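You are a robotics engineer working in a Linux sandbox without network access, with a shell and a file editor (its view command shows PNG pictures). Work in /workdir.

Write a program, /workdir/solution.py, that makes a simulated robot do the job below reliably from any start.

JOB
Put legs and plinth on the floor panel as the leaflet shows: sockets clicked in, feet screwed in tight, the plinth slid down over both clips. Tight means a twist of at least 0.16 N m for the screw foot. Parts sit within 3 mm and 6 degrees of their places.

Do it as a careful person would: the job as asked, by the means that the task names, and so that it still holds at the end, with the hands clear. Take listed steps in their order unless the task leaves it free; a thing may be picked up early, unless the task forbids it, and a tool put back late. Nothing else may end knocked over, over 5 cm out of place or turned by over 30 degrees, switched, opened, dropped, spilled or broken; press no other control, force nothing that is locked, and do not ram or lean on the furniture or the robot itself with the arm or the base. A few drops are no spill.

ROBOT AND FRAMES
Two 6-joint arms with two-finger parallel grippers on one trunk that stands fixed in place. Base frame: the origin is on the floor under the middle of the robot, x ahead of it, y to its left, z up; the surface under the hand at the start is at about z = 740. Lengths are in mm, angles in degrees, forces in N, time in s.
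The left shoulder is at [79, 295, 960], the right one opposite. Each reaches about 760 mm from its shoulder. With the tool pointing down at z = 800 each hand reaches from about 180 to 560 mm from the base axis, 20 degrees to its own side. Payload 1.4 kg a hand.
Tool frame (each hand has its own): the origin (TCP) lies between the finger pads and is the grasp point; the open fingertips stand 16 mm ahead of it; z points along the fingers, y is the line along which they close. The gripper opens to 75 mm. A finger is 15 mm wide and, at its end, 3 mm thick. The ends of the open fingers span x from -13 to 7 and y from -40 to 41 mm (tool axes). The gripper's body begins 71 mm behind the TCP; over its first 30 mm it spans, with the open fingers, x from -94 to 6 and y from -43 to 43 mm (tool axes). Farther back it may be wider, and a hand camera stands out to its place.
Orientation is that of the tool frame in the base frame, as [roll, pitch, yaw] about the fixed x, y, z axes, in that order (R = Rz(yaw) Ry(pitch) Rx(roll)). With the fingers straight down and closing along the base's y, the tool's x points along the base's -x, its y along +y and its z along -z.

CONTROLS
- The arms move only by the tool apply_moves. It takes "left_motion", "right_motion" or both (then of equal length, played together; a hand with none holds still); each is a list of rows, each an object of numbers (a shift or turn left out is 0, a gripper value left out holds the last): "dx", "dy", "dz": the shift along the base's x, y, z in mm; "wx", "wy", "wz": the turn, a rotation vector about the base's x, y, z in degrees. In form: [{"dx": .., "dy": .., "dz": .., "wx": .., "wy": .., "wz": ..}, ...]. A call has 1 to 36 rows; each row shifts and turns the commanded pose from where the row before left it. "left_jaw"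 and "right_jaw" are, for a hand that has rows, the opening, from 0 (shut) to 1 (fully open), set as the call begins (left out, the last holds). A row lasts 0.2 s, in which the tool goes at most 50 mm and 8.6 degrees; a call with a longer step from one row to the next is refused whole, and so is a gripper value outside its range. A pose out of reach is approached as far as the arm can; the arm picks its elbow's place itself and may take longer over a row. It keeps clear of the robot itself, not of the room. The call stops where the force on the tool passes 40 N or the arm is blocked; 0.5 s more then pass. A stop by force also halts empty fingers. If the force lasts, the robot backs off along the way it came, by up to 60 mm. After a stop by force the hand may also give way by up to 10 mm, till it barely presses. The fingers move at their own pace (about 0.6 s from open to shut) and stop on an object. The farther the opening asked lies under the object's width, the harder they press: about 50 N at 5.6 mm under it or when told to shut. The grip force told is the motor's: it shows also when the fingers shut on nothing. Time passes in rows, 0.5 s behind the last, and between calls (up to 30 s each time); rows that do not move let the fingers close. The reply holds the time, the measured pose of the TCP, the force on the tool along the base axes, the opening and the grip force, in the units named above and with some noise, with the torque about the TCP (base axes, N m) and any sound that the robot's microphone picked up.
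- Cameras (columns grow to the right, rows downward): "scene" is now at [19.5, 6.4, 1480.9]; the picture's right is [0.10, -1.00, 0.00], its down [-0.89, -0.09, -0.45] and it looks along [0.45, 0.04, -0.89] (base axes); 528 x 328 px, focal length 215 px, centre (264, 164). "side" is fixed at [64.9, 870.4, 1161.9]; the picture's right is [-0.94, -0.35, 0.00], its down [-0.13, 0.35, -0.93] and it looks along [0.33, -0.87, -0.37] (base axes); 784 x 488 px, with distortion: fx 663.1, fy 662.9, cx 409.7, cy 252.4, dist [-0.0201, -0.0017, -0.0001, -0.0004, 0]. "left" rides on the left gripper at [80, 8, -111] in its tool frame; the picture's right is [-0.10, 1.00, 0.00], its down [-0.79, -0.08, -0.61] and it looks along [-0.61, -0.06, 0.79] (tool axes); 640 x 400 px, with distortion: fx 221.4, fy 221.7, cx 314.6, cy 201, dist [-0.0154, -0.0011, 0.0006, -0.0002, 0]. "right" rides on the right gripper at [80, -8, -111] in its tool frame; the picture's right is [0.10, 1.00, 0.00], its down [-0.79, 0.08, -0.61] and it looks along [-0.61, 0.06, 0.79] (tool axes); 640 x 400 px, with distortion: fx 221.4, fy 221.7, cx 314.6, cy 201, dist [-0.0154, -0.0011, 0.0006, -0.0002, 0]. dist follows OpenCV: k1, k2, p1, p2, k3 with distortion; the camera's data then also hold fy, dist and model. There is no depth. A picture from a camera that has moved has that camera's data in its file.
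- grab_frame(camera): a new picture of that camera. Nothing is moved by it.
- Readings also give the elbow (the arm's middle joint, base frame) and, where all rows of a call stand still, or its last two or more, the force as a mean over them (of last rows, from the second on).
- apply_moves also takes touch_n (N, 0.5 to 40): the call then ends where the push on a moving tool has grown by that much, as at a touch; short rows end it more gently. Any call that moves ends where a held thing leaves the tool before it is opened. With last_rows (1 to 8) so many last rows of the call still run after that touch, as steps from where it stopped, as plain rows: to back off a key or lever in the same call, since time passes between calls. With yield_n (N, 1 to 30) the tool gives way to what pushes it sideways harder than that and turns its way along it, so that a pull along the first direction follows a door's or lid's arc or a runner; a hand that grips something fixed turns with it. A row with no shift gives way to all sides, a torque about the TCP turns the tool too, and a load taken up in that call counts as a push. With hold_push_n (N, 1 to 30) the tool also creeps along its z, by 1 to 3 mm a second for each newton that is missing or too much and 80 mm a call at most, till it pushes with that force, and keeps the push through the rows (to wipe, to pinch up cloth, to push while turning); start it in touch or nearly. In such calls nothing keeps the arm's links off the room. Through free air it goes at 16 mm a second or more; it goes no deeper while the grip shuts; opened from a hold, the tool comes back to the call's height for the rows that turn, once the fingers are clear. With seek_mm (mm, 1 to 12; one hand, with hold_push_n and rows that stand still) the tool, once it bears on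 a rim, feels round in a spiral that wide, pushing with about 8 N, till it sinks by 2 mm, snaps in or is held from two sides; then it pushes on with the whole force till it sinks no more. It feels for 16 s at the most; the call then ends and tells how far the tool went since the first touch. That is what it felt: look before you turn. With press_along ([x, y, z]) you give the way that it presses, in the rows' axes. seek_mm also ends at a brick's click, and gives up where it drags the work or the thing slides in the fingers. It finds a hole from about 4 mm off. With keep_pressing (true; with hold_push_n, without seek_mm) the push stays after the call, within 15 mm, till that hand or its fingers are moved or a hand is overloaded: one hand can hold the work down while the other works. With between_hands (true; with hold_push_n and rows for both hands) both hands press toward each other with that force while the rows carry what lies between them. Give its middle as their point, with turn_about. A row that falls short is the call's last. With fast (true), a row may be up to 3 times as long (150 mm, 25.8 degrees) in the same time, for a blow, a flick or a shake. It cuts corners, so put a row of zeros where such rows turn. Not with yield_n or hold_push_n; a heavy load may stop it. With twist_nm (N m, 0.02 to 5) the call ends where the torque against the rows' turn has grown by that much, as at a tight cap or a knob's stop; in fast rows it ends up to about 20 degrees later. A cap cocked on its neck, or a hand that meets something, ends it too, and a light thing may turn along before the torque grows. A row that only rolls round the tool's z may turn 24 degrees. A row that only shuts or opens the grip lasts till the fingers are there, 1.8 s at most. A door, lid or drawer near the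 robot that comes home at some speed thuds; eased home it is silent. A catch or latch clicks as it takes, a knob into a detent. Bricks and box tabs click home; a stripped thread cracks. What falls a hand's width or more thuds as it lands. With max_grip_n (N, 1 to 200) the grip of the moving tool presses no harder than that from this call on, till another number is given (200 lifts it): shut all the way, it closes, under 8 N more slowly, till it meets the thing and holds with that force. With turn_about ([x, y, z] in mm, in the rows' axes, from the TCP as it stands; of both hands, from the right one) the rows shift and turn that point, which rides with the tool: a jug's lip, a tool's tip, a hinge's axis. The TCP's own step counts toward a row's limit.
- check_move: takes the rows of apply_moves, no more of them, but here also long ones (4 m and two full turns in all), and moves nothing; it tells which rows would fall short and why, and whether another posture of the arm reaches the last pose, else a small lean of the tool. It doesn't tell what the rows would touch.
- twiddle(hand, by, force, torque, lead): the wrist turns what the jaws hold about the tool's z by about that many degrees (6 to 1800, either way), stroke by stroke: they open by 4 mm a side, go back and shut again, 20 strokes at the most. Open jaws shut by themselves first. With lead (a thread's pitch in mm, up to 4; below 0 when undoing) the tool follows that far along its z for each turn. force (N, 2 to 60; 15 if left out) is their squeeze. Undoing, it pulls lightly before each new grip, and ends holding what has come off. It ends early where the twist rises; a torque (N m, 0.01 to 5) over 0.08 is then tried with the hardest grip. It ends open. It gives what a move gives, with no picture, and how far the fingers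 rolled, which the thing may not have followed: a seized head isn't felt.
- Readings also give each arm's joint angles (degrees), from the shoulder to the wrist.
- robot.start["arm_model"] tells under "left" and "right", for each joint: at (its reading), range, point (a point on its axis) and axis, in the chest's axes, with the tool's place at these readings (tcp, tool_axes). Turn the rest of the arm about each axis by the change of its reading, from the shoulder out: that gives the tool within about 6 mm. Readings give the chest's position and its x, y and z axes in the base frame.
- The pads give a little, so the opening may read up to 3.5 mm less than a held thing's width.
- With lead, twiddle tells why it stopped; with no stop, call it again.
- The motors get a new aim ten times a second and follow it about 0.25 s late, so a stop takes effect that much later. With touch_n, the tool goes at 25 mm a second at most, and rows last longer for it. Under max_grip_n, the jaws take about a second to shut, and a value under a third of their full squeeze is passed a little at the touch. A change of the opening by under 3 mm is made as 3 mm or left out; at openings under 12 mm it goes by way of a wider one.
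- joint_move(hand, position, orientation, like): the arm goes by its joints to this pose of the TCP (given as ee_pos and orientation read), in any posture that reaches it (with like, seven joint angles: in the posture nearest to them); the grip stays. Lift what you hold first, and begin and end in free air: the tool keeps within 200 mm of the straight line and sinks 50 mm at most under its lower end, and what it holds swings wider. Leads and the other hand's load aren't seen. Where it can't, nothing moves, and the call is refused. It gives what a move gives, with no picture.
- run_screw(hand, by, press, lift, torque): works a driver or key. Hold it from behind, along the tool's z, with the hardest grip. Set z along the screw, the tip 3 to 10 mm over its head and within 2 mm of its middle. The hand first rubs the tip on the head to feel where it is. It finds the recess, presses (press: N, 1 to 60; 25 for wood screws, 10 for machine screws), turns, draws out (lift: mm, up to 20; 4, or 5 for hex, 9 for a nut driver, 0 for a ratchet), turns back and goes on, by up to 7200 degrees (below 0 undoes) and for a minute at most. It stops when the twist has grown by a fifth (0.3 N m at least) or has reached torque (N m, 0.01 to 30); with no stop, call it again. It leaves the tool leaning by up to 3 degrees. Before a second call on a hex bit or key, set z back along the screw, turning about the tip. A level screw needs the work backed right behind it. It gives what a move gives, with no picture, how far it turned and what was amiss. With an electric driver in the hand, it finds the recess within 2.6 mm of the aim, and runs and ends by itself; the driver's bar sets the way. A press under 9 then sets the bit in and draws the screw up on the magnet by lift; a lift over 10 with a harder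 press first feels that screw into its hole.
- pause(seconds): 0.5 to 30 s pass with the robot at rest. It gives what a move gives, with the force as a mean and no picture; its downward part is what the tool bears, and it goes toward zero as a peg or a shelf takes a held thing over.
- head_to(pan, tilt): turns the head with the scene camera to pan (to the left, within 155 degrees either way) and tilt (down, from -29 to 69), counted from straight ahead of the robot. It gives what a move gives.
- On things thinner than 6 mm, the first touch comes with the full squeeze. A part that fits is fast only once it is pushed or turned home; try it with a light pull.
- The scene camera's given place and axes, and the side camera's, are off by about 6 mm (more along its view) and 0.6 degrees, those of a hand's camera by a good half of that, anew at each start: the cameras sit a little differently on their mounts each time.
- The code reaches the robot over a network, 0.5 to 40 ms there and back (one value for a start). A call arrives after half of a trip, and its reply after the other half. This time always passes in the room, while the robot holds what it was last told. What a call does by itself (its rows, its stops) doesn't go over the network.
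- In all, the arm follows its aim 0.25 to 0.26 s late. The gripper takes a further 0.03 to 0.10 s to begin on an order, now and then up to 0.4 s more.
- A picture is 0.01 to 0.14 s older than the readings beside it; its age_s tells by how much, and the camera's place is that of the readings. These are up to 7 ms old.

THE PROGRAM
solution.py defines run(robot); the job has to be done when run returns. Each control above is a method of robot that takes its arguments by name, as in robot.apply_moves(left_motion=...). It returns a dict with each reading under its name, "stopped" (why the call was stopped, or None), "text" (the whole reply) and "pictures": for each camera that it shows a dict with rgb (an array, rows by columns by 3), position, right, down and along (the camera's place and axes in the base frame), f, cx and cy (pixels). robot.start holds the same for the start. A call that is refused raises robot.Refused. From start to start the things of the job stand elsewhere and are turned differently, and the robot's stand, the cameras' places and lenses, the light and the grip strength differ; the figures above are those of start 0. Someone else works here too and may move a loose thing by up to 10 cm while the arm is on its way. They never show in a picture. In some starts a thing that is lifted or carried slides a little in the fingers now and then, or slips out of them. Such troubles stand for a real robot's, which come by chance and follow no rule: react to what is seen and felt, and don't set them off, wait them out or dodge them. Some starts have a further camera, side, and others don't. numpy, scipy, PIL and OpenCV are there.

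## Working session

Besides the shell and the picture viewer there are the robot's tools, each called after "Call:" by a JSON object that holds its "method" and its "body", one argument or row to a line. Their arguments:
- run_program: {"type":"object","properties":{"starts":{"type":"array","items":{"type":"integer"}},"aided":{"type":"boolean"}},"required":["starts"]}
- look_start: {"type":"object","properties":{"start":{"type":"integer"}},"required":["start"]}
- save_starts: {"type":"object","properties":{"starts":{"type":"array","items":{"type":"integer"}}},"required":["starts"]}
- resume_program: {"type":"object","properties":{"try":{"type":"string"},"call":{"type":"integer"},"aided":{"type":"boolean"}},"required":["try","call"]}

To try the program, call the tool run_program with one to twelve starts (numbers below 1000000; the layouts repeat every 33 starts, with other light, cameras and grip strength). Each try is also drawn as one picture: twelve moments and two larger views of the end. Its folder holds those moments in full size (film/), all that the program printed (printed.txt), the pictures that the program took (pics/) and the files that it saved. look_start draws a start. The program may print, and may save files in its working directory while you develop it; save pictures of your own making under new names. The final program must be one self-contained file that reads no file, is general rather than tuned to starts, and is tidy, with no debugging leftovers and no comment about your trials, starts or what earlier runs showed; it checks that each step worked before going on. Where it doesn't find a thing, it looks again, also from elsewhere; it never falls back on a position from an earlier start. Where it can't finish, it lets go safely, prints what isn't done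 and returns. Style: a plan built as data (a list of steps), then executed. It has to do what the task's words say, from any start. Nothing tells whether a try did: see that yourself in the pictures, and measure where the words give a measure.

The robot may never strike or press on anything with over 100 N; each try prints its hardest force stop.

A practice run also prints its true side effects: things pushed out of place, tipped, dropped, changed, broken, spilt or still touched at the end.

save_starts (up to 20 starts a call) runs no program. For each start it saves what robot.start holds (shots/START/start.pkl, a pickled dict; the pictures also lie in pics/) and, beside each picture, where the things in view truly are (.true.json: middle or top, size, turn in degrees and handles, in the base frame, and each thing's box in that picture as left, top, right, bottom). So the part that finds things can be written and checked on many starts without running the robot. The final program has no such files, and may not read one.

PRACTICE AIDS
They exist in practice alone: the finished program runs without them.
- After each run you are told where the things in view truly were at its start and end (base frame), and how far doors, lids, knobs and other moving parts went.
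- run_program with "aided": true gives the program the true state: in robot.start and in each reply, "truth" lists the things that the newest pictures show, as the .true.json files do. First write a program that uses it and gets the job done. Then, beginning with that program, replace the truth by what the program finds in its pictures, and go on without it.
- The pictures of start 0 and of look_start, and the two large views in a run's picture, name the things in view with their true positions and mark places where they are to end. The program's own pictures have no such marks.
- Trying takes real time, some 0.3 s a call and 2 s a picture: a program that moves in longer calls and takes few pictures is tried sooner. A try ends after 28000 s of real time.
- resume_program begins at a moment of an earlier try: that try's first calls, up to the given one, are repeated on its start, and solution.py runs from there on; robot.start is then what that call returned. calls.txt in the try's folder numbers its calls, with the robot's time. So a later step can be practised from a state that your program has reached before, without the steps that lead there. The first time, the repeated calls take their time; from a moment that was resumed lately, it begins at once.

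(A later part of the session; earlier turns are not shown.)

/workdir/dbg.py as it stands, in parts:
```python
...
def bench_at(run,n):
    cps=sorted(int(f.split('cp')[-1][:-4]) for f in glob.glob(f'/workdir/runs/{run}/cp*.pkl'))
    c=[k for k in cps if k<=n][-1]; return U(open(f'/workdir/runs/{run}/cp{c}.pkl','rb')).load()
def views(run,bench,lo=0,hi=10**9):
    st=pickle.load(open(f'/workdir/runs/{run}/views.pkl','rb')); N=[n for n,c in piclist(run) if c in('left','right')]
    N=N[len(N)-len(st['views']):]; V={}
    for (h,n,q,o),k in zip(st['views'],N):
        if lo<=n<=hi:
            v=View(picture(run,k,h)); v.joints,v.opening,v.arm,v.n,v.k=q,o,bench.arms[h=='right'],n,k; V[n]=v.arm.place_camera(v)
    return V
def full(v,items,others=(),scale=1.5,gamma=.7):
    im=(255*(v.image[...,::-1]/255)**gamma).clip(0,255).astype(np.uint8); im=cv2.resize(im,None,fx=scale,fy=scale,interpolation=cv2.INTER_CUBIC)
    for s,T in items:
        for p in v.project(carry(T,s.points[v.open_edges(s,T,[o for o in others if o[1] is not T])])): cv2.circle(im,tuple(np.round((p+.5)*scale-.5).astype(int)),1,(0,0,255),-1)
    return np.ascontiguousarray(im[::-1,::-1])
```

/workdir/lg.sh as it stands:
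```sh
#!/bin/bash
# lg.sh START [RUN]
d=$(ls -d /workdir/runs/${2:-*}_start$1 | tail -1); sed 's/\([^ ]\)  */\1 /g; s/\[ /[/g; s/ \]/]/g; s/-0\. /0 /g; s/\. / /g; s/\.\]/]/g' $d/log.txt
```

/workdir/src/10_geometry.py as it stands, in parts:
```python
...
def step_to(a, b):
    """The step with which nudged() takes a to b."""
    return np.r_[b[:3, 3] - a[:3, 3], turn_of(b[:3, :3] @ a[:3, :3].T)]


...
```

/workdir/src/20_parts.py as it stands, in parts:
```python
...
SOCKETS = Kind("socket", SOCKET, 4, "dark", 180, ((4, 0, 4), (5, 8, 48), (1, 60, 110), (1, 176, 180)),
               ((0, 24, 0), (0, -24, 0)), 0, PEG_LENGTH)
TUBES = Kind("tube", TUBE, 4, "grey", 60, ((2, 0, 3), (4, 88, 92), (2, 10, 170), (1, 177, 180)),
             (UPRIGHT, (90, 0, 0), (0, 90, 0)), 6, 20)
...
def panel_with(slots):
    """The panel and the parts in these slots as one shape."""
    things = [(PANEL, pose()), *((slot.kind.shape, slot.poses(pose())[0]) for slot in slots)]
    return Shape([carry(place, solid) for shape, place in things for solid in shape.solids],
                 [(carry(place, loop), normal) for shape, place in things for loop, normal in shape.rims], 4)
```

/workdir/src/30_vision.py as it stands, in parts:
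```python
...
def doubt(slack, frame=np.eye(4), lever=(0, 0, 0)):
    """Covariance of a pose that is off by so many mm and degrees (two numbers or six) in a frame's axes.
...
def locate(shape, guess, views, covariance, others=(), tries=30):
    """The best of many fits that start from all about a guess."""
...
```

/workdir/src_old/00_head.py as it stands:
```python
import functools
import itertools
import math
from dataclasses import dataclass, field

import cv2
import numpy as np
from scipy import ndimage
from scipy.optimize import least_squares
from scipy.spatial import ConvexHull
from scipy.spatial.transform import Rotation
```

```bash
cd /workdir; ./lg.sh 8 | awk '/== put in clip 1/,/SETBACK/' | head -16| cut -c1-190;  ./lg.sh 8 | awk '/== put in clip 2/,/SETBACK/' | head -14 | cut -c1-190; awk '$1>=535 && $1<=544' runs/032_start23/trace.txt | cut -c1-200; cat > t2.py <<'EOF'
from t1 import *
run='032_start8'; b=bench_at(run,300); V=views(run,b,290,376); print(list(V))
ks=[k for k in V if k>295][:12]
mos([full(V[k],[],scale=1)[60:330,170:500] for k in ks],4); print(ks)
EOF
python3 t2.py
```

```text
== put in clip 1 #300 t=553.5 real=795
put_in( clip 1 ) #300
 plan_move #300 Move(12.9 left w42 at goal [-20 -31 -65] <[415.6 214.2 784] y-87 t0> last)
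 plan_move #300 None
 plan_move #300 Move(12.9 left w42 at goal [-20 -31 -65] <[415.6 214.2 784] y-87 t0> last)
 plan_move #300 Move(19.4 right w42 at goal [11 -12 83] <[335.8 97.8 758] y33 t0> rest)
 choose_part #300 clip<[497.6 -106 746.9] y-48 t0> Move(12.9 left w42 at goal [-20 -31 -65] <[415.6 214.2 784] y-87 t0> last) (6s)
 confirm #302 True clip<[498.1 -106.9 746.9] y-49 t0> 0.61/152[0 -1 0 1 0 -1] 0.65/142[0 -1 0 1 0 2] 0.65/143[0 -1 0 1 0 1] 0.65/152[0 -1 0 0 0 -3] TRUE d[0 3 -2] y132 t0
 take #307 o39.7 e[-0.7 -0.3 -0.7 -0.5 0 -0.2] tool [-9 -34 -28] (8s)
 lift_off #309 0.58/118[-4 0 1 0 -1 -1] TRUE d[-1 3 -2] y107 t1
 plan_move #309 Move(12.8 left w42 at goal [-20 -30 -64] <[415.6 214.2 784] y-87 t0> last)
 sight #311 0.72/123[-1 2 1 1 1 0] P0.61/624[1 0 1 0 0 0] e[2.8 0.9 84.8 0.8 0.4 0.2] F[0.8 0.4 -0.4]
 sight #313 0.73/123[0 0 0 0 0 0] P0.62/615[0 -1 2 0 0 0] e[2 0.1 77.3 0.4 -0.2 0.1] F[0.6 0.5 -0.1]
 sight #317 0.76/123[0 0 0 0 0 0] P0.59/595[0 0 1 0 0 0] e[-2.7 0.7 61.1 0 1.1 0.1] F[0.7 -0.3 1]
 work_down #321 True e[1.8 -0.1 -0.7 -0.3 -0.1 0.1] F[0.3 -0.3 0.8] (31s)
 sight #322 0.55/43[0 0 0 0 0 0] P0.56/530[1 1 1 0 0 0] e[0.3 -1.5 -1 -0.2 -0.1 -0.2] F[0.3 -0.3 0.8]
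== put in clip 2 #347 t=637.7 real=942
put_in( clip 2 ) #347
 plan_move #347 Move(11.1 right w42 at goal [2 5 -47] <[428.1 5.4 784] y-87 t0> last)
 choose_part #347 clip<[489.4 -208.1 747] y-28 t0> Move(11.1 right w42 at goal [2 5 -47] <[428.1 5.4 784] y-87 t0> last)
 confirm #350 True clip<[489.3 -208.7 747] y-28 t0> 0.57/156[0 -1 0 0 0 1] 0.58/154[0 -1 0 0 0 1] 0.58/153[0 -1 0 0 0 0] 0.60/150[0 -1 0 0 0 -2] TRUE d[0 3 -2] y153 t0
 take #354 o40.9 e[0.5 -0.6 -0.5 0.1 0 -0] tool [-1 5 12]
 lift_off #356 0.59/134[3 2 0 0 0 3] TRUE d[-3 4 -2] y135 t1
 plan_move #356 Move(9.4 right w42 at goal [2 5 -50] <[428.1 5.4 784] y-87 t0> last)
 sight #358 0.63/135[0 0 0 0 0 0] P0.69/322[-1 0 1 0 0 0] e[2.1 -3.5 87.7 0 -0.3 0.2] F[0.9 0 0]
 sight #360 0.65/134[0 0 0 0 0 0] P0.73/299[0 0 1 0 0 0] e[1.3 -2.9 77.3 0.4 -0.1 0.5] F[-0.3 0.9 -0.7]
 sight #364 0.64/132[0 0 0 1 1 0] P0.72/294[0 0 0 0 0 0] e[-1.1 -1.2 62.9 0 0.8 0.1] F[1 0.5 0.3]
 work_down #368 True e[0.8 1.2 -0.8 -0.4 0.1 -0.1] F[-1.3 -1.1 1.6] (25s)
 sight #369 0.68/44[0 0 0 0 0 0] P0.57/310[-1 -1 -2 0 -1 0] e[-0.7 -0.1 0.1 -0.3 0.9 -0.5] F[-1.3 -1.1 1.6]
 sits #375 False clip 2 0.55/72[0 0 1 -2 0 0] 0.57/72[0 0 1 -2 0 -1] 0.44/94[0 0 1 -2 0 1] 0.47/111[0 0 0 -2 -1 1] TRUE d[-2 6 -0] y72 t1
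536 995.0 l 17 {'left_jaw': 1.0} [517.1, 107.4, 955.0] F [-0.8, 0.5, 0.9] T [0.0, 0.0, -0.02] o 74.4  
538 997.2 l 6  [527.6, 114.1, 925.5] F [0.1, -1.1, 0.3] T [-0.01, -0.01, 0.02] o 74.4  
539 999.3 l 8  [528.2, 114.1, 894.2] F [0.1, -0.6, 0.7] T [0.01, 0.0, 0.02] o 74.4  
540 1000.0 l 1  [529.7, 112.5, 894.7] F [1.7, -1.2, 0.6] T [-0.02, 0.03, -0.02] o 74.4  
541 1000.7 l 1  [531.5, 112.6, 893.6] F [-0.6, 0.0, -0.2] T [0.02, 0.01, -0.02] o 74.4  
542 1001.4 l 1  [529.1, 113.7, 887.4] F [0.7, -0.6, 0.3] T [0.0, -0.01, 0.0] o 74.4  
543 1003.5 l 8  [517.3, 105.9, 945.2] F [1.4, -0.7, 0.6] T [0.0, 0.0, -0.02] o 74.4  
544 1007.1 l 13 {'left_jaw': 1.0} [383.5, -58.2, 976.0] F [1.0, 0.1, 0.2] T [0.03, -0.03, 0.0] o 74.4  
[294, 300, 302, 309, 311, 313, 317, 322, 328, 330, 332, 339, 341, 347, 350, 356, 358, 360, 364, 369, 375]
[300, 302, 309, 311, 313, 317, 322, 328, 330, 332, 339, 341]
```

View /workdir/v/a.png

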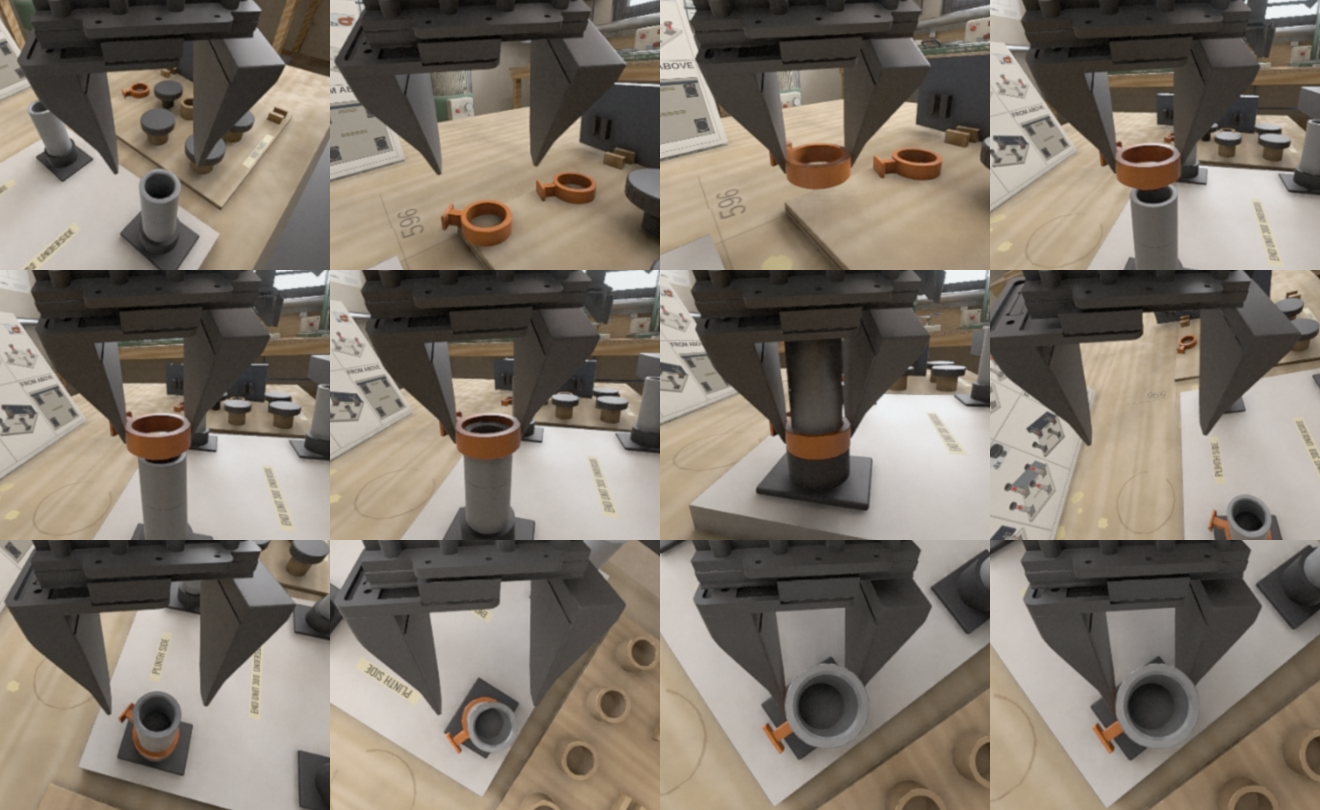

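```bash
cd /workdir; cat > t2.py <<'EOF'
from t1 import *
run='032_start15'; b=bench_at(run,542); V=views(run,b,543,556); print(list(V))
v=V[552]; marks=tuple(s for s in b.slots if s.kind in (SOCKETS,TUBES) and s.part); sh=panel_with(marks)
for sp,tr in ((1,12),(3,40)):
    f=locate(sh,b.panel,[v],doubt((3*sp,3*sp,2,.4,.4,sp)),[],tr); print(f.support,f.seen,step_to(b.panel,f.place))
mos([full(v,[],scale=1),full(v,[(sh,f.place)],scale=1)],2)
EOF
python3 t2.py;  ./lg.sh 15 | grep -A60 "SETBACK the floor" | grep -v "^confirm\|^   \|^sits\|stir" | cut -c1-190 | head -32
```

```text
[544, 550, 553]
SETBACK the floor panel isn't where it was
== find the panel and the parts #553 t=1101.5 real=1467
free_hands( ) #553
 plan_move #556 Move(5.0 left w33 at goal [-22 -70 -31] <[346.9 3.2 758] y-155 t0> last)
 set_down( <[346.9 3.2 758] y-155 t0> ) #556
  confirm #567 True tube<[349.9 -0.7 761.2] y-154 t1> P0.37/139[-2 -7 1 0 0 1] 0.67/123[0 0 0 0 0 0] 0.69/115[0 -3 1 0 0 1] 0.38/131[-2 0 0 -2 -2 -4] TRUE d[6 1 3] y-94 t0
survey #605 panel <[431 -3.9 758] y-95 t0> missing []
== put in tube 4 #605 t=1197.9 real=1572
put_in( tube 4 ) #605
 plan_move #605 Move(2.9 right w33 at goal [4 -20 25] <[322.8 -100.4 764] y-155 t0> last)
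 choose_part #605 tube<[348.6 3.8 757.1] y-154 t1> Move(2.9 right w33 at goal [4 -20 25] <[322.8 -100.4 764] y-155 t0> last)
 confirm #608 True tube<[349.4 3.4 756.7] y-154 t1> 0.63/141[1 0 0 0 0 1] 0.34/139[1 0 0 1 -1 1] TRUE d[6 4 -1] y-94 t0
 take #613 o31.9 e[0.7 -1.3 -1 -0.4 0.2 0.1] tool [4 -20 26] (6s)
 lift_off #615 0.59/141[0 1 2 0 0 0] TRUE d[6 4 0] y-94 t1
 plan_move #615 Move(1.2 right w33 at goal [4 -19 25] <[322.8 -100.4 764] y-155 t0> last)
 sight #617 0.64/141[0 0 0 0 0 0] P0.56/704[0 -2 1 0 0 0] e[-1.4 0.4 38.7 0.2 -0.4 -0.3] F[-0.1 0.2 -0.1]
 sight #619 0.64/141[0 0 0 0 0 0] P0.56/705[0 0 1 0 0 0] e[-1 -0.1 28.9 0.1 -0.5 -0.3] F[-0.4 0.2 -0.2]
 sight #623 0.63/111[0 0 0 0 0 0] P0.58/703[-1 1 1 0 0 0] e[0.4 1.1 7.4 0.8 0.1 -0.1] F[-1.1 -1 -0.7]
 work_down #625 True e[1.9 -0.4 -0.5 -0.3 -0.4 0] F[-0.8 0.4 4.8] (23s)
 sits #630 True tube 4 P0.57/715[0 0 1 0 0 0] 0.68/99[1 0 -1 -1 0 0] TRUE d[3 3 1] y-95 t1
== put in clip 1 #630 t=1255.2 real=1654
put_in( clip 1 ) #630
 plan_move #630 Move(14.0 right w42 at goal [5 -35 15] <[518.5 93.7 784] y-95 t0> last)
 plan_move #630 None
 plan_move #630 Move(14.0 right w42 at goal [5 -35 15] <[518.5 93.7 784] y-95 t0> last)
 plan_move #630 Move(24.3 right w42 at goal [-1 5 15] <[337.5 3 758] y-95 t0> rest)
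 choose_part #630 clip<[488 -232.9 748.7] y-90 t0> Move(14.0 right w42 at goal [5 -35 15] <[518.5 93.7 784] y-95 t0> last) (7s)
 confirm #632 True clip<[489.7 -233 748.3] y-90 t1> 0.54/163[2 0 0 0 -1 -2] 0.54/162[2 0 0 0 -1 3] 0.57/162[2 0 0 0 -1 -1] 0.60/152[2 0 0 0 -1 -3] TRUE d[6 4 -1] y90 t0
 take #636 o40.3 e[1.1 0.1 1.3 0.1 -0.3 0.1] tool [6 -36 20] (6s)
 lift_off #638 0.68/131[1 1 2 0 1 1] TRUE d[6 5 1] y91 t0
 plan_move #638 Move(11.0 right w42 at goal [4 -36 14] <[518.5 93.7 784] y-95 t0> last)
 sight #640 0.67/131[0 0 0 0 0 0] P0.67/290[2 1 1 0 0 0] e[-6.1 0.2 92 0.6 -0.4 0.6] F[0 -1.1 0.8]Traceback (most recent call last):
  File "/workdir/t2.py", line 3, in <module>
    v=V[552]; marks=tuple(s for s in b.slots if s.kind in (SOCKETS,TUBES) and s.part); sh=panel_with(marks)
      ~^^^^^
KeyError: 552
```

View /workdir/v/a.png

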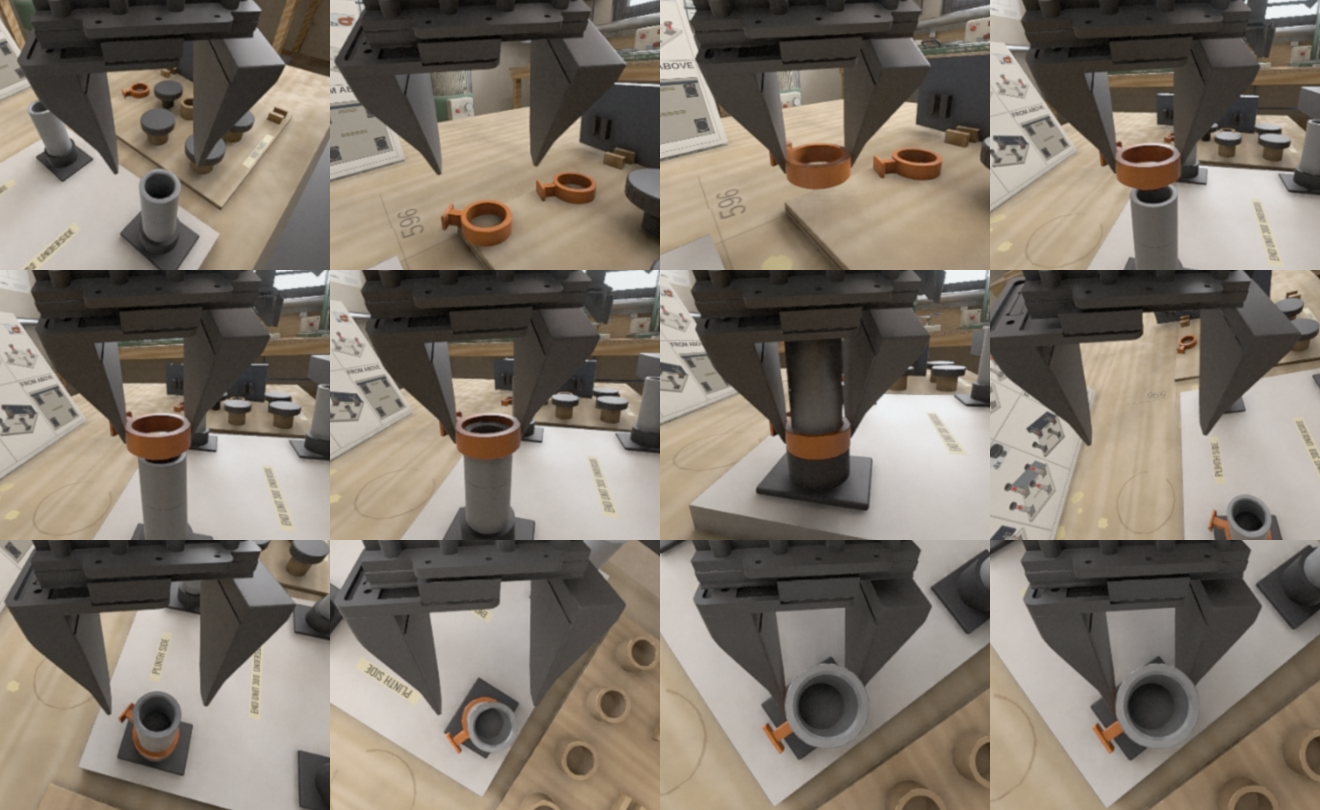

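```bash
cd /workdir && wc -l src/*.py && cat src/00_head.py src/10_geometry.py src/20_parts.py src/25_kinematics.py
```

```text
    13 src/00_head.py
   150 src/10_geometry.py
   116 src/20_parts.py
   135 src/25_kinematics.py
   158 src/30_vision.py
   131 src/40_arm.py
   130 src/45_room.py
   134 src/50_calibration.py
   216 src/55_finding.py
   165 src/60_grasps.py
   283 src/65_bench.py
   192 src/70_holding.py
   179 src/75_fitting.py
   118 src/78_screwing.py
    89 src/80_plan.py
  2209 total
import contextlib
import functools
import itertools
import math
from collections.abc import Callable
from dataclasses import dataclass

import cv2
import numpy as np
from scipy import ndimage
from scipy.optimize import least_squares
from scipy.spatial import ConvexHull
from scipy.spatial.transform import Rotation
# ---------------------------------------------------------------- geometry

UP = np.array([0.0, 0.0, 1.0])


def turn(vector):
    """Rotation matrix of a rotation vector in degrees."""
    return cv2.Rodrigues(np.radians(np.array(vector, float)))[0]


def turn_of(matrix):
    """Rotation vector, in degrees, of a rotation matrix or a pose."""
    return np.degrees(Rotation.from_matrix(matrix[:3, :3]).as_rotvec())


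def pose(place=(0, 0, 0), rotation=(0, 0, 0)):
    """4x4 pose from a place and a rotation matrix or vector."""
    result = np.eye(4)
    result[:3, :3] = turn(rotation) if np.ndim(rotation) == 1 else rotation
    result[:3, 3] = place
    return result


def yawed(degrees):
    return pose(rotation=(0, 0, degrees))


def inverse(p):
    return np.linalg.inv(p)


def carry(p, points):
    """Points of the frame p (or of each of many frames), in the frame that p is given in."""
    origin = p[:3, 3] if p.ndim == 2 else p[..., None, :3, 3]
    return np.asarray(points, float) @ np.swapaxes(p[..., :3, :3], -1, -2) + origin


def nudged(p, step):
    """p shifted by step[:3] and turned about its origin by step[3:], in world axes (also for many steps)."""
    step = np.asarray(step, float)
    result = np.broadcast_to(p, (*step.shape[:-1], 4, 4)).copy()
    result[..., :3, :3] = Rotation.from_rotvec(step[..., 3:], True).as_matrix() @ p[..., :3, :3]
    result[..., :3, 3] += step[..., :3]
    return result


def shifted(p, shift):
    result = p.copy()
    result[..., :3, 3] += shift
    return result


def raised(p, height):
    return shifted(p, UP * height)


def step_to(a, b):
    """The step with which nudged() takes a to b."""
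    return np.r_[b[:3, 3] - a[:3, 3], turn_of(b[:3, :3] @ a[:3, :3].T)]


def unit(vectors):
    return vectors / (np.linalg.norm(vectors, axis=-1, keepdims=True) + 1e-12)


def heading(vector):
    return math.degrees(math.atan2(vector[1], vector[0]))


def tilt_of(p):
    return math.degrees(math.acos(np.clip(p[2, 2], -1, 1)))


def wrapped(angle, period=360):
    return (angle + period / 2) % period - period / 2


def ring(radius, z, sides=40, phase=0.0):
    angles = np.radians(phase) + np.arange(sides) * 2 * np.pi / sides
    return np.c_[radius * np.cos(angles), radius * np.sin(angles), np.full(sides, z)]


def prism(radius, low, high, sides=40, phase=0.0):
    return np.r_[ring(radius, low, sides, phase), ring(radius, high, sides, phase)]


def box(xs, ys, zs):
    return np.array(list(itertools.product(xs, ys, zs)), float)


class Shape:
    """A union of convex solids, with the rims of its holes and points along all its edges."""

    def __init__(self, solids, rims=(), spacing=2.5):
        self.solids, self.rims, self.planes, lines = solids, rims, [], []
        for vertices in solids:
            hull = ConvexHull(vertices)
            self.planes.append(np.unique(hull.equations.round(6), axis=0))
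            for face, others in enumerate(hull.neighbors):
                for corner, other in enumerate(others):
                    first, second = hull.equations[[face, other], :3]
                    if face < other and first @ second < 0.9999:
                        ends = vertices[np.delete(hull.simplices[face], corner)]
                        lines.append((*ends, first, second, first @ second > 0.95))
        for loop, normal in rims:
            lines += [(a, b, normal, normal, False) for a, b in zip(loop, np.roll(loop, 1, 0))]
        rows = []
        for a, b, first, second, smooth in lines:
            length = np.linalg.norm(b - a)
            count = math.ceil(length / spacing)
            rows += [np.r_[a + (b - a) * (k + 0.5) / count, (b - a) / length, first, second,
                           smooth, length / count] for k in range(count)]
        rows = np.array(rows)
        self.points, self.tangents, self.first, self.second = np.split(rows[:, :12], 4, axis=1)
        self.smooth, self.lengths = rows[:, 12] > 0, rows[:, 13]
        self.corners = np.concatenate(solids)
        self.radius = np.linalg.norm(self.corners, axis=1).max()

    def hides(self, points, eye, margin):
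        """Which points the shape, grown by margin, hides from the eye (all in its own frame)."""
        hidden = np.zeros(len(points), bool)
        for planes in self.planes:
            near = points @ planes[:, :3].T + planes[:, 3] - margin
            slope = near - (planes[:, :3] @ eye + planes[:, 3] - margin) + 1e-9
            crossing = near / slope
            enter = np.where(slope > 0, crossing, 0).max(1)
            leave = np.where(slope < 0, crossing, 1).min(1)
            hidden |= np.maximum(enter, 0) < np.minimum(leave, 1)
        return hidden

    def distance(self, points):
        """Roughly how far the points (in its own frame) lie outside of the shape."""
        return np.min([(points @ p[:, :3].T + p[:, 3]).max(-1) for p in self.planes], axis=0)

    def edges_from(self, eye):
        """Indices of the edge points that can be seen from the eye."""
        sight = eye - self.points
        first, second = (sight * self.first).sum(1) > 0, (sight * self.second).sum(1) > 0
        chosen = np.flatnonzero(np.where(self.smooth, first ^ second, first | second))
        return chosen[~self.hides(self.points[chosen], eye, -0.15)]


def surface_points(vertices, spacing):
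    """Points on the faces of a convex solid, about that far apart."""
    hull, points = ConvexHull(vertices), []
    for a, b, c in vertices[hull.simplices]:
        count = math.ceil(2 * max(np.linalg.norm([b - a, c - a, c - b], axis=1)) / spacing)
        points += [a + (i * (b - a) + j * (c - a)) / count for i in range(count + 1) for j in range(count + 1 - i)]
    points = np.r_[vertices[hull.vertices], points]
    return points[np.unique((points / spacing).round(), axis=0, return_index=True)[1]]
# ---------------------------------------------------------------- the parts
# Each part's frame has its z axis up as the part is to end, and its origin on the face that seats.

TABLE_Z, TRAY_Z, PANEL_Z = 740.0, 749.5, 758.0
LEG_PLACES = ((-105, 80), (105, 80), (-105, -100), (105, -100))  # the first two: plinth side (+y)
PEG_OFFSETS = (-25, 25)
PEG_LENGTH, PLATE, BOSS_TOP = 10, 4, 25.3
HEX_LENGTH, TUBE_LENGTH = 18.5, 90
CLIP_HEIGHT, TAB_END = 14, 37
FOOT_HEIGHT, DISC = 42, 12
BOARD = 16

HOLES = np.array([(x, y + offset, 0) for x, y in LEG_PLACES for offset in PEG_OFFSETS], float)
PANEL = Shape([box((-149, 149), (-150, 150), (-18, 0))], [(ring(5, 0, 16) + hole, UP) for hole in HOLES], 5)
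SOCKET = Shape(
    [box((-26.5, 26.5), (-34.5, 34.5), (0.1, PLATE - 0.1)), prism(20.8, PLATE - 0.1, BOSS_TOP),
     *(prism(4.5, -PEG_LENGTH, 0, 24) + (0, y, 0) for y in PEG_OFFSETS)],
    [(ring(16.7, BOSS_TOP, 6, 30), UP)])
TUBE = Shape([prism(15, 0, HEX_LENGTH, 6, 30), prism(16.5, HEX_LENGTH, TUBE_LENGTH)], [(ring(12.3, TUBE_LENGTH), UP)])
CLIP_RING = Shape([prism(21, 0, CLIP_HEIGHT)])
CLIP = Shape(
    [*CLIP_RING.solids, box((-3.5, 3.5), (21, TAB_END - 3), (3, 11)),
     box((-10, 10), (TAB_END - 3, TAB_END), (0, CLIP_HEIGHT))],
    [(ring(16.8, CLIP_HEIGHT), UP), (ring(16.8, 0), -UP)])
FOOT = Shape([prism(27, FOOT_HEIGHT - DISC, FOOT_HEIGHT), prism(11, 0, FOOT_HEIGHT - DISC)])
PLINTH = Shape(
    [box((-149, 149), (0, BOARD), (0, 100)),
     *(box((x + side * 4.7, x + side * 14.7), (-9, 0), (21, 51)) for x in (-105, 105) for side in (-1, 1))], spacing=5)


@dataclass(eq=False)
class Kind:
    """A sort of part."""

    name: str
    shape: Shape
    count: int
    colour: str
    period: float  # it is the same again after this turn about its z axis
    rests: tuple  # (share, least, greatest) tilt of its z axis as it may lie about
    stands: tuple  # turns from upright in which it can be set down
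    seat: float  # height of its origin over the panel when it has been put in
    entry: float  # height over the seat at which it first meets what takes it
    weight: float = 0.3

    @property
    def middle(self):
        return (self.shape.corners.min(0) + self.shape.corners.max(0)) / 2

    @property
    def round(self):
        return self.period <= 60


UPRIGHT = (0, 0, 0)
SOCKETS = Kind("socket", SOCKET, 4, "dark", 180, ((4, 0, 4), (5, 8, 48), (1, 60, 110), (1, 176, 180)),
               ((0, 24, 0), (0, -24, 0)), 0, PEG_LENGTH)
TUBES = Kind("tube", TUBE, 4, "grey", 60, ((2, 0, 3), (4, 88, 92), (2, 10, 170), (1, 177, 180)),
             (UPRIGHT, (90, 0, 0), (0, 90, 0)), 6, 20)
CLIPS = Kind("clip", CLIP, 2, "orange", 360, ((1, 0, 3), (2, 3, 28)), (UPRIGHT,), 26, 70)
FEET = Kind("foot", FOOT, 4, "dark", 20, ((2, 0, 3), (2, 55, 70), (1, 177, 180)),
            (UPRIGHT, (62, 0, 0), (0, 62, 0)), 80, 16)
PLINTHS = Kind("plinth", PLINTH, 1, "blue", 360, ((1, 0, 2), (1, 88, 92)), (UPRIGHT,), 0, 27, weight=3.0)
KINDS = (SOCKETS, TUBES, CLIPS, FEET, PLINTHS)
THREAD_LENGTH, THREAD_TURN = 12, 1440


@dataclass(eq=False)
class Part:
    kind: Kind
    place: np.ndarray


@dataclass(eq=False)
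class Slot:
    """A part's place on the panel. fast: the part in it has been clicked or screwed home; turned: by how far."""

    name: str
    kind: Kind
    spot: tuple
    part: Part = None
    fast: bool = False
    turned: float = 0
    doubts: int = 0

    @property
    def done(self):
        return self.part is not None and (self.fast or self.kind is not FEET)

    def poses(self, panel):
        """The ways that a part can sit in it."""
        sunk = THREAD_LENGTH * self.turned / THREAD_TURN
        return [panel @ pose((*self.spot, self.kind.seat - sunk), (0, 0, yaw)) for yaw in range(0, 360, self.kind.period)]

    def nearest(self, panel, place):
        return min(self.poses(panel), key=lambda seat: abs(step_to(seat, place)[5]))

    def has_entered(self, panel, place):
        """Whether a part at that place has found its way in, though it may not be home."""
        step = step_to(self.nearest(panel, place), place)
        return np.hypot(*step[:2]) < 5 and step[2] < self.kind.entry - 2.5 and tilt_of(place) < 6

    def holds(self, seat, place, leeway=1.0):
        """Whether a part at that place is home."""
        limits = np.array([3, 3, 3, 4, 4, 180 if self.kind.round else 3 if self.kind is CLIPS else 4])
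        step = step_to(seat, place)
        step[2] = max(step[2], step[2] / 2)
        return bool((np.abs(step) < leeway * limits).all())


@functools.cache
def panel_with(slots):
    """The panel and the parts in these slots as one shape."""
    things = [(PANEL, pose()), *((slot.kind.shape, slot.poses(pose())[0]) for slot in slots)]
    return Shape([carry(place, solid) for shape, place in things for solid in shape.solids],
                 [(carry(place, loop), normal) for shape, place in things for loop, normal in shape.rims], 4)
# ---------------------------------------------------------------- the arms' build

JOINT_LOW = np.array([-148, -88, 18, -88, 2, -118.0])
JOINT_HIGH = np.array([173, 118, 175, 88, 178, 118.0])
UPPER_ARM, FOREARM, WRIST_LINK = 264, (245, 60), 74
STIFFNESS = np.array([80, 80, 80, 10, 10, 10.0])  # N m per radian
WRIST_IN_TOOL = np.array([-44, 0, -166.25])
DOWN = pose(rotation=(0, 180, 0))

FINGER_TIP = np.r_[box((-4, 6), (0, 3), (16,)), box((-25, 6), (0, 8), (-10,))]
FINGER = np.r_[box((-4, 6), (0, 3), (16,)), box((-46, 6), (0, 19), (-35,)), box((-50, 6), (0, 26), (-50, -62))]
FINGER_BACK = np.r_[box((-46,), (0, 19), (-35,)), box((-94, -46), (0, 26), (-50, -66))]
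PALM = box((-94, 8), (-45, 45), (-105, -68))
WRIST = box((-84, -4), (-40, 40), (-140, -105))
CAMERA_STALK = box((0, 97), (-24, 24), (-135, -94))


def pointing(yaw=0.0, pitch=0.0, roll=0.0):
    """Turn of a tool that points down, then leans sideways by roll and toward its yaw by pitch."""
    return yawed(yaw) @ pose(rotation=(0, -pitch, 0)) @ pose(rotation=(roll, 0, 0)) @ DOWN


def both_fingers(points, opening):
    one = points + (0, opening / 2, 0)
    return [one, one * (1, -1, 1)]


@functools.cache
def hand_shape(opening):
    return Shape([*both_fingers(FINGER, opening), *both_fingers(FINGER_BACK, opening), PALM, WRIST], spacing=50)


def link_poses(side, joints):
    """For joint readings (n x 6): the tool's poses, and the places of shoulder, elbow and both wrist joints."""
    q = np.atleast_2d(joints)
    azimuth = np.radians(-side * q[:, 0])
    outward = np.c_[np.cos(azimuth), np.sin(azimuth), np.zeros(len(q))]

    def link(out, up, lean):
        cos, sin = np.cos(np.radians(lean))[:, None], np.sin(np.radians(lean))[:, None]
        return outward * (out * cos + up * sin) + UP * (up * cos - out * sin)

    lean = q[:, 1:4].sum(1) - 180
    shoulder = (60, 300 * side, 960) + 20 * outward
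    elbow = shoulder + link(0, UPPER_ARM, q[:, 1])
    knuckle = elbow + link(*FOREARM, q[:, 1] + q[:, 2] - 90)
    wrist = knuckle + link(0, -WRIST_LINK, lean)
    angles = np.c_[-side * q[:, 0], lean, side * (q[:, 4] - 90)]
    axes = Rotation.from_euler("ZYX", angles, True) * Rotation.from_rotvec(np.outer(side * q[:, 5], UP), True)
    tool = np.tile(np.eye(4), (len(q), 1, 1))
    tool[:, :3, :3] = axes.as_matrix() @ DOWN[:3, :3]
    tool[:, :3, 3] = wrist - tool[:, :3, :3] @ WRIST_IN_TOOL
    return tool, np.stack([shoulder, elbow, knuckle, wrist], 1)


def read_pose(side, joints):
    """The tool's pose as the robot reckons it from the joint readings."""
    tool = link_poses(side, joints)[0]
    return tool if np.ndim(joints) == 2 else tool[0]


def read_joints(side, tool):
    """The inverse of read_pose. Out of reach, the elbow's angle comes out under its limit."""
    x, y, z = np.moveaxis(tool[..., :3, 3] + tool[..., :3, :3] @ WRIST_IN_TOOL - (60, 300 * side, 960), -1, 0)
    azimuth = np.arctan2(y, x)
    axes = tool[..., :3, :3] @ DOWN[:3, :3]
    cos, sin = np.cos(azimuth)[..., None], np.sin(azimuth)[..., None]
    out, across = cos * axes[..., 0, :] + sin * axes[..., 1, :], cos * axes[..., 1, :] - sin * axes[..., 0, :]
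    lean = np.arctan2(out[..., 2], axes[..., 2, 2])
    roll, spin = np.arcsin(np.clip(-across[..., 2], -1, 1)), np.arctan2(across[..., 0], across[..., 1])
    x, z = np.hypot(x, y) - 20 + WRIST_LINK * np.sin(lean), z + WRIST_LINK * np.cos(lean)
    span, forearm = np.hypot(x, z), np.hypot(*FOREARM)

    def corner(a, b, opposite):
        return np.arccos(np.clip((a ** 2 + b ** 2 - opposite ** 2) / (2 * a * b), -1, 1))

    shoulder = np.pi / 2 - np.arctan2(z, x) - corner(span, UPPER_ARM, forearm)
    elbow = np.pi - corner(UPPER_ARM, forearm, span) + math.atan2(FOREARM[1], FOREARM[0])
    return np.degrees(np.stack([-side * azimuth, shoulder, elbow, lean + np.pi - shoulder - elbow,
                                np.pi / 2 + side * roll, side * spin], -1))


def joint_room(joints):
    """Degrees left to the nearest joint limit."""
    return np.minimum(joints - JOINT_LOW, JOINT_HIGH - joints).min(-1)


class Build:
    """One arm as it truly is. Its errors: joint zeros (6), the camera's place and turn (6),
    the base's lean and place (5), and how much more than usual four joints give under weight."""

    SPREAD = np.array([1, 1, 1, 3, 3, 3, 4, 4, 4, 0.5, 0.5, 0.5, 1, 1, 10, 10, 10, 0.03, 0.06, 0.2, 0.2])
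    USUAL_GIVE = np.array([0.05, 0.12, 0.33, 0.25])

    def __init__(self, side, stated_mount, errors=np.zeros(len(SPREAD))):
        self.side, self.stated_mount, self.errors = side, stated_mount, errors
        self.mount = nudged(stated_mount, errors[6:12])
        foot = np.array([60, 300 * side, 900.0])
        self.stand = pose(foot + errors[14:17], (*errors[12:14], 0)) @ pose(-foot)

    def with_errors(self, errors):
        return Build(self.side, self.stated_mount, errors)

    def offsets(self, joints):
        """What the joints' true angles have over their readings."""
        _, shoulder, elbow, pitch, roll, _ = np.radians(np.moveaxis(joints, -1, 0))
        lean = shoulder + elbow + pitch
        at_wrist = np.sin(lean) * (0.97 + 0.63 * np.sin(roll))
        at_elbow = at_wrist + 5.1 * np.sin(shoulder + elbow - 0.24)
        torques = np.stack([at_elbow + 8.5 * np.sin(shoulder), at_elbow, at_wrist,
                            -0.63 * np.cos(roll) * np.cos(lean)], -1)
        result = np.zeros_like(joints) + self.errors[:6]
        result[..., 1:5] += torques * (self.USUAL_GIVE + self.errors[17:]) + 0.12 * np.tanh(torques / 0.08)
        return result

    def tool(self, joints):
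        return self.stand @ read_pose(self.side, joints + self.offsets(joints))

    def camera(self, joints):
        return self.tool(joints) @ self.mount

    def joints(self, tool):
        true = read_joints(self.side, inverse(self.stand) @ tool)
        return true - self.offsets(true - self.offsets(true - self.errors[:6]))

    def links(self, joints):
        tool, places = link_poses(self.side, joints + self.offsets(joints))
        return self.stand @ tool, carry(self.stand, places)

    def strain(self, joints, point, force, torque=(0, 0, 0)):
        """By how much the joints' aims must lead for the tool to exert a force (at a point) and a torque."""
        tool = self.tool(joints)
        moment = np.cross(point - tool[:3, 3], force) / 1000 + torque
        steps = np.array([step_to(tool, moved) for moved in self.tool(joints + 0.1 * np.eye(6))]) / 0.1
        return np.degrees((np.degrees(steps[:, :3]) @ force / 1000 + steps[:, 3:] @ moment) / STIFFNESS)
```

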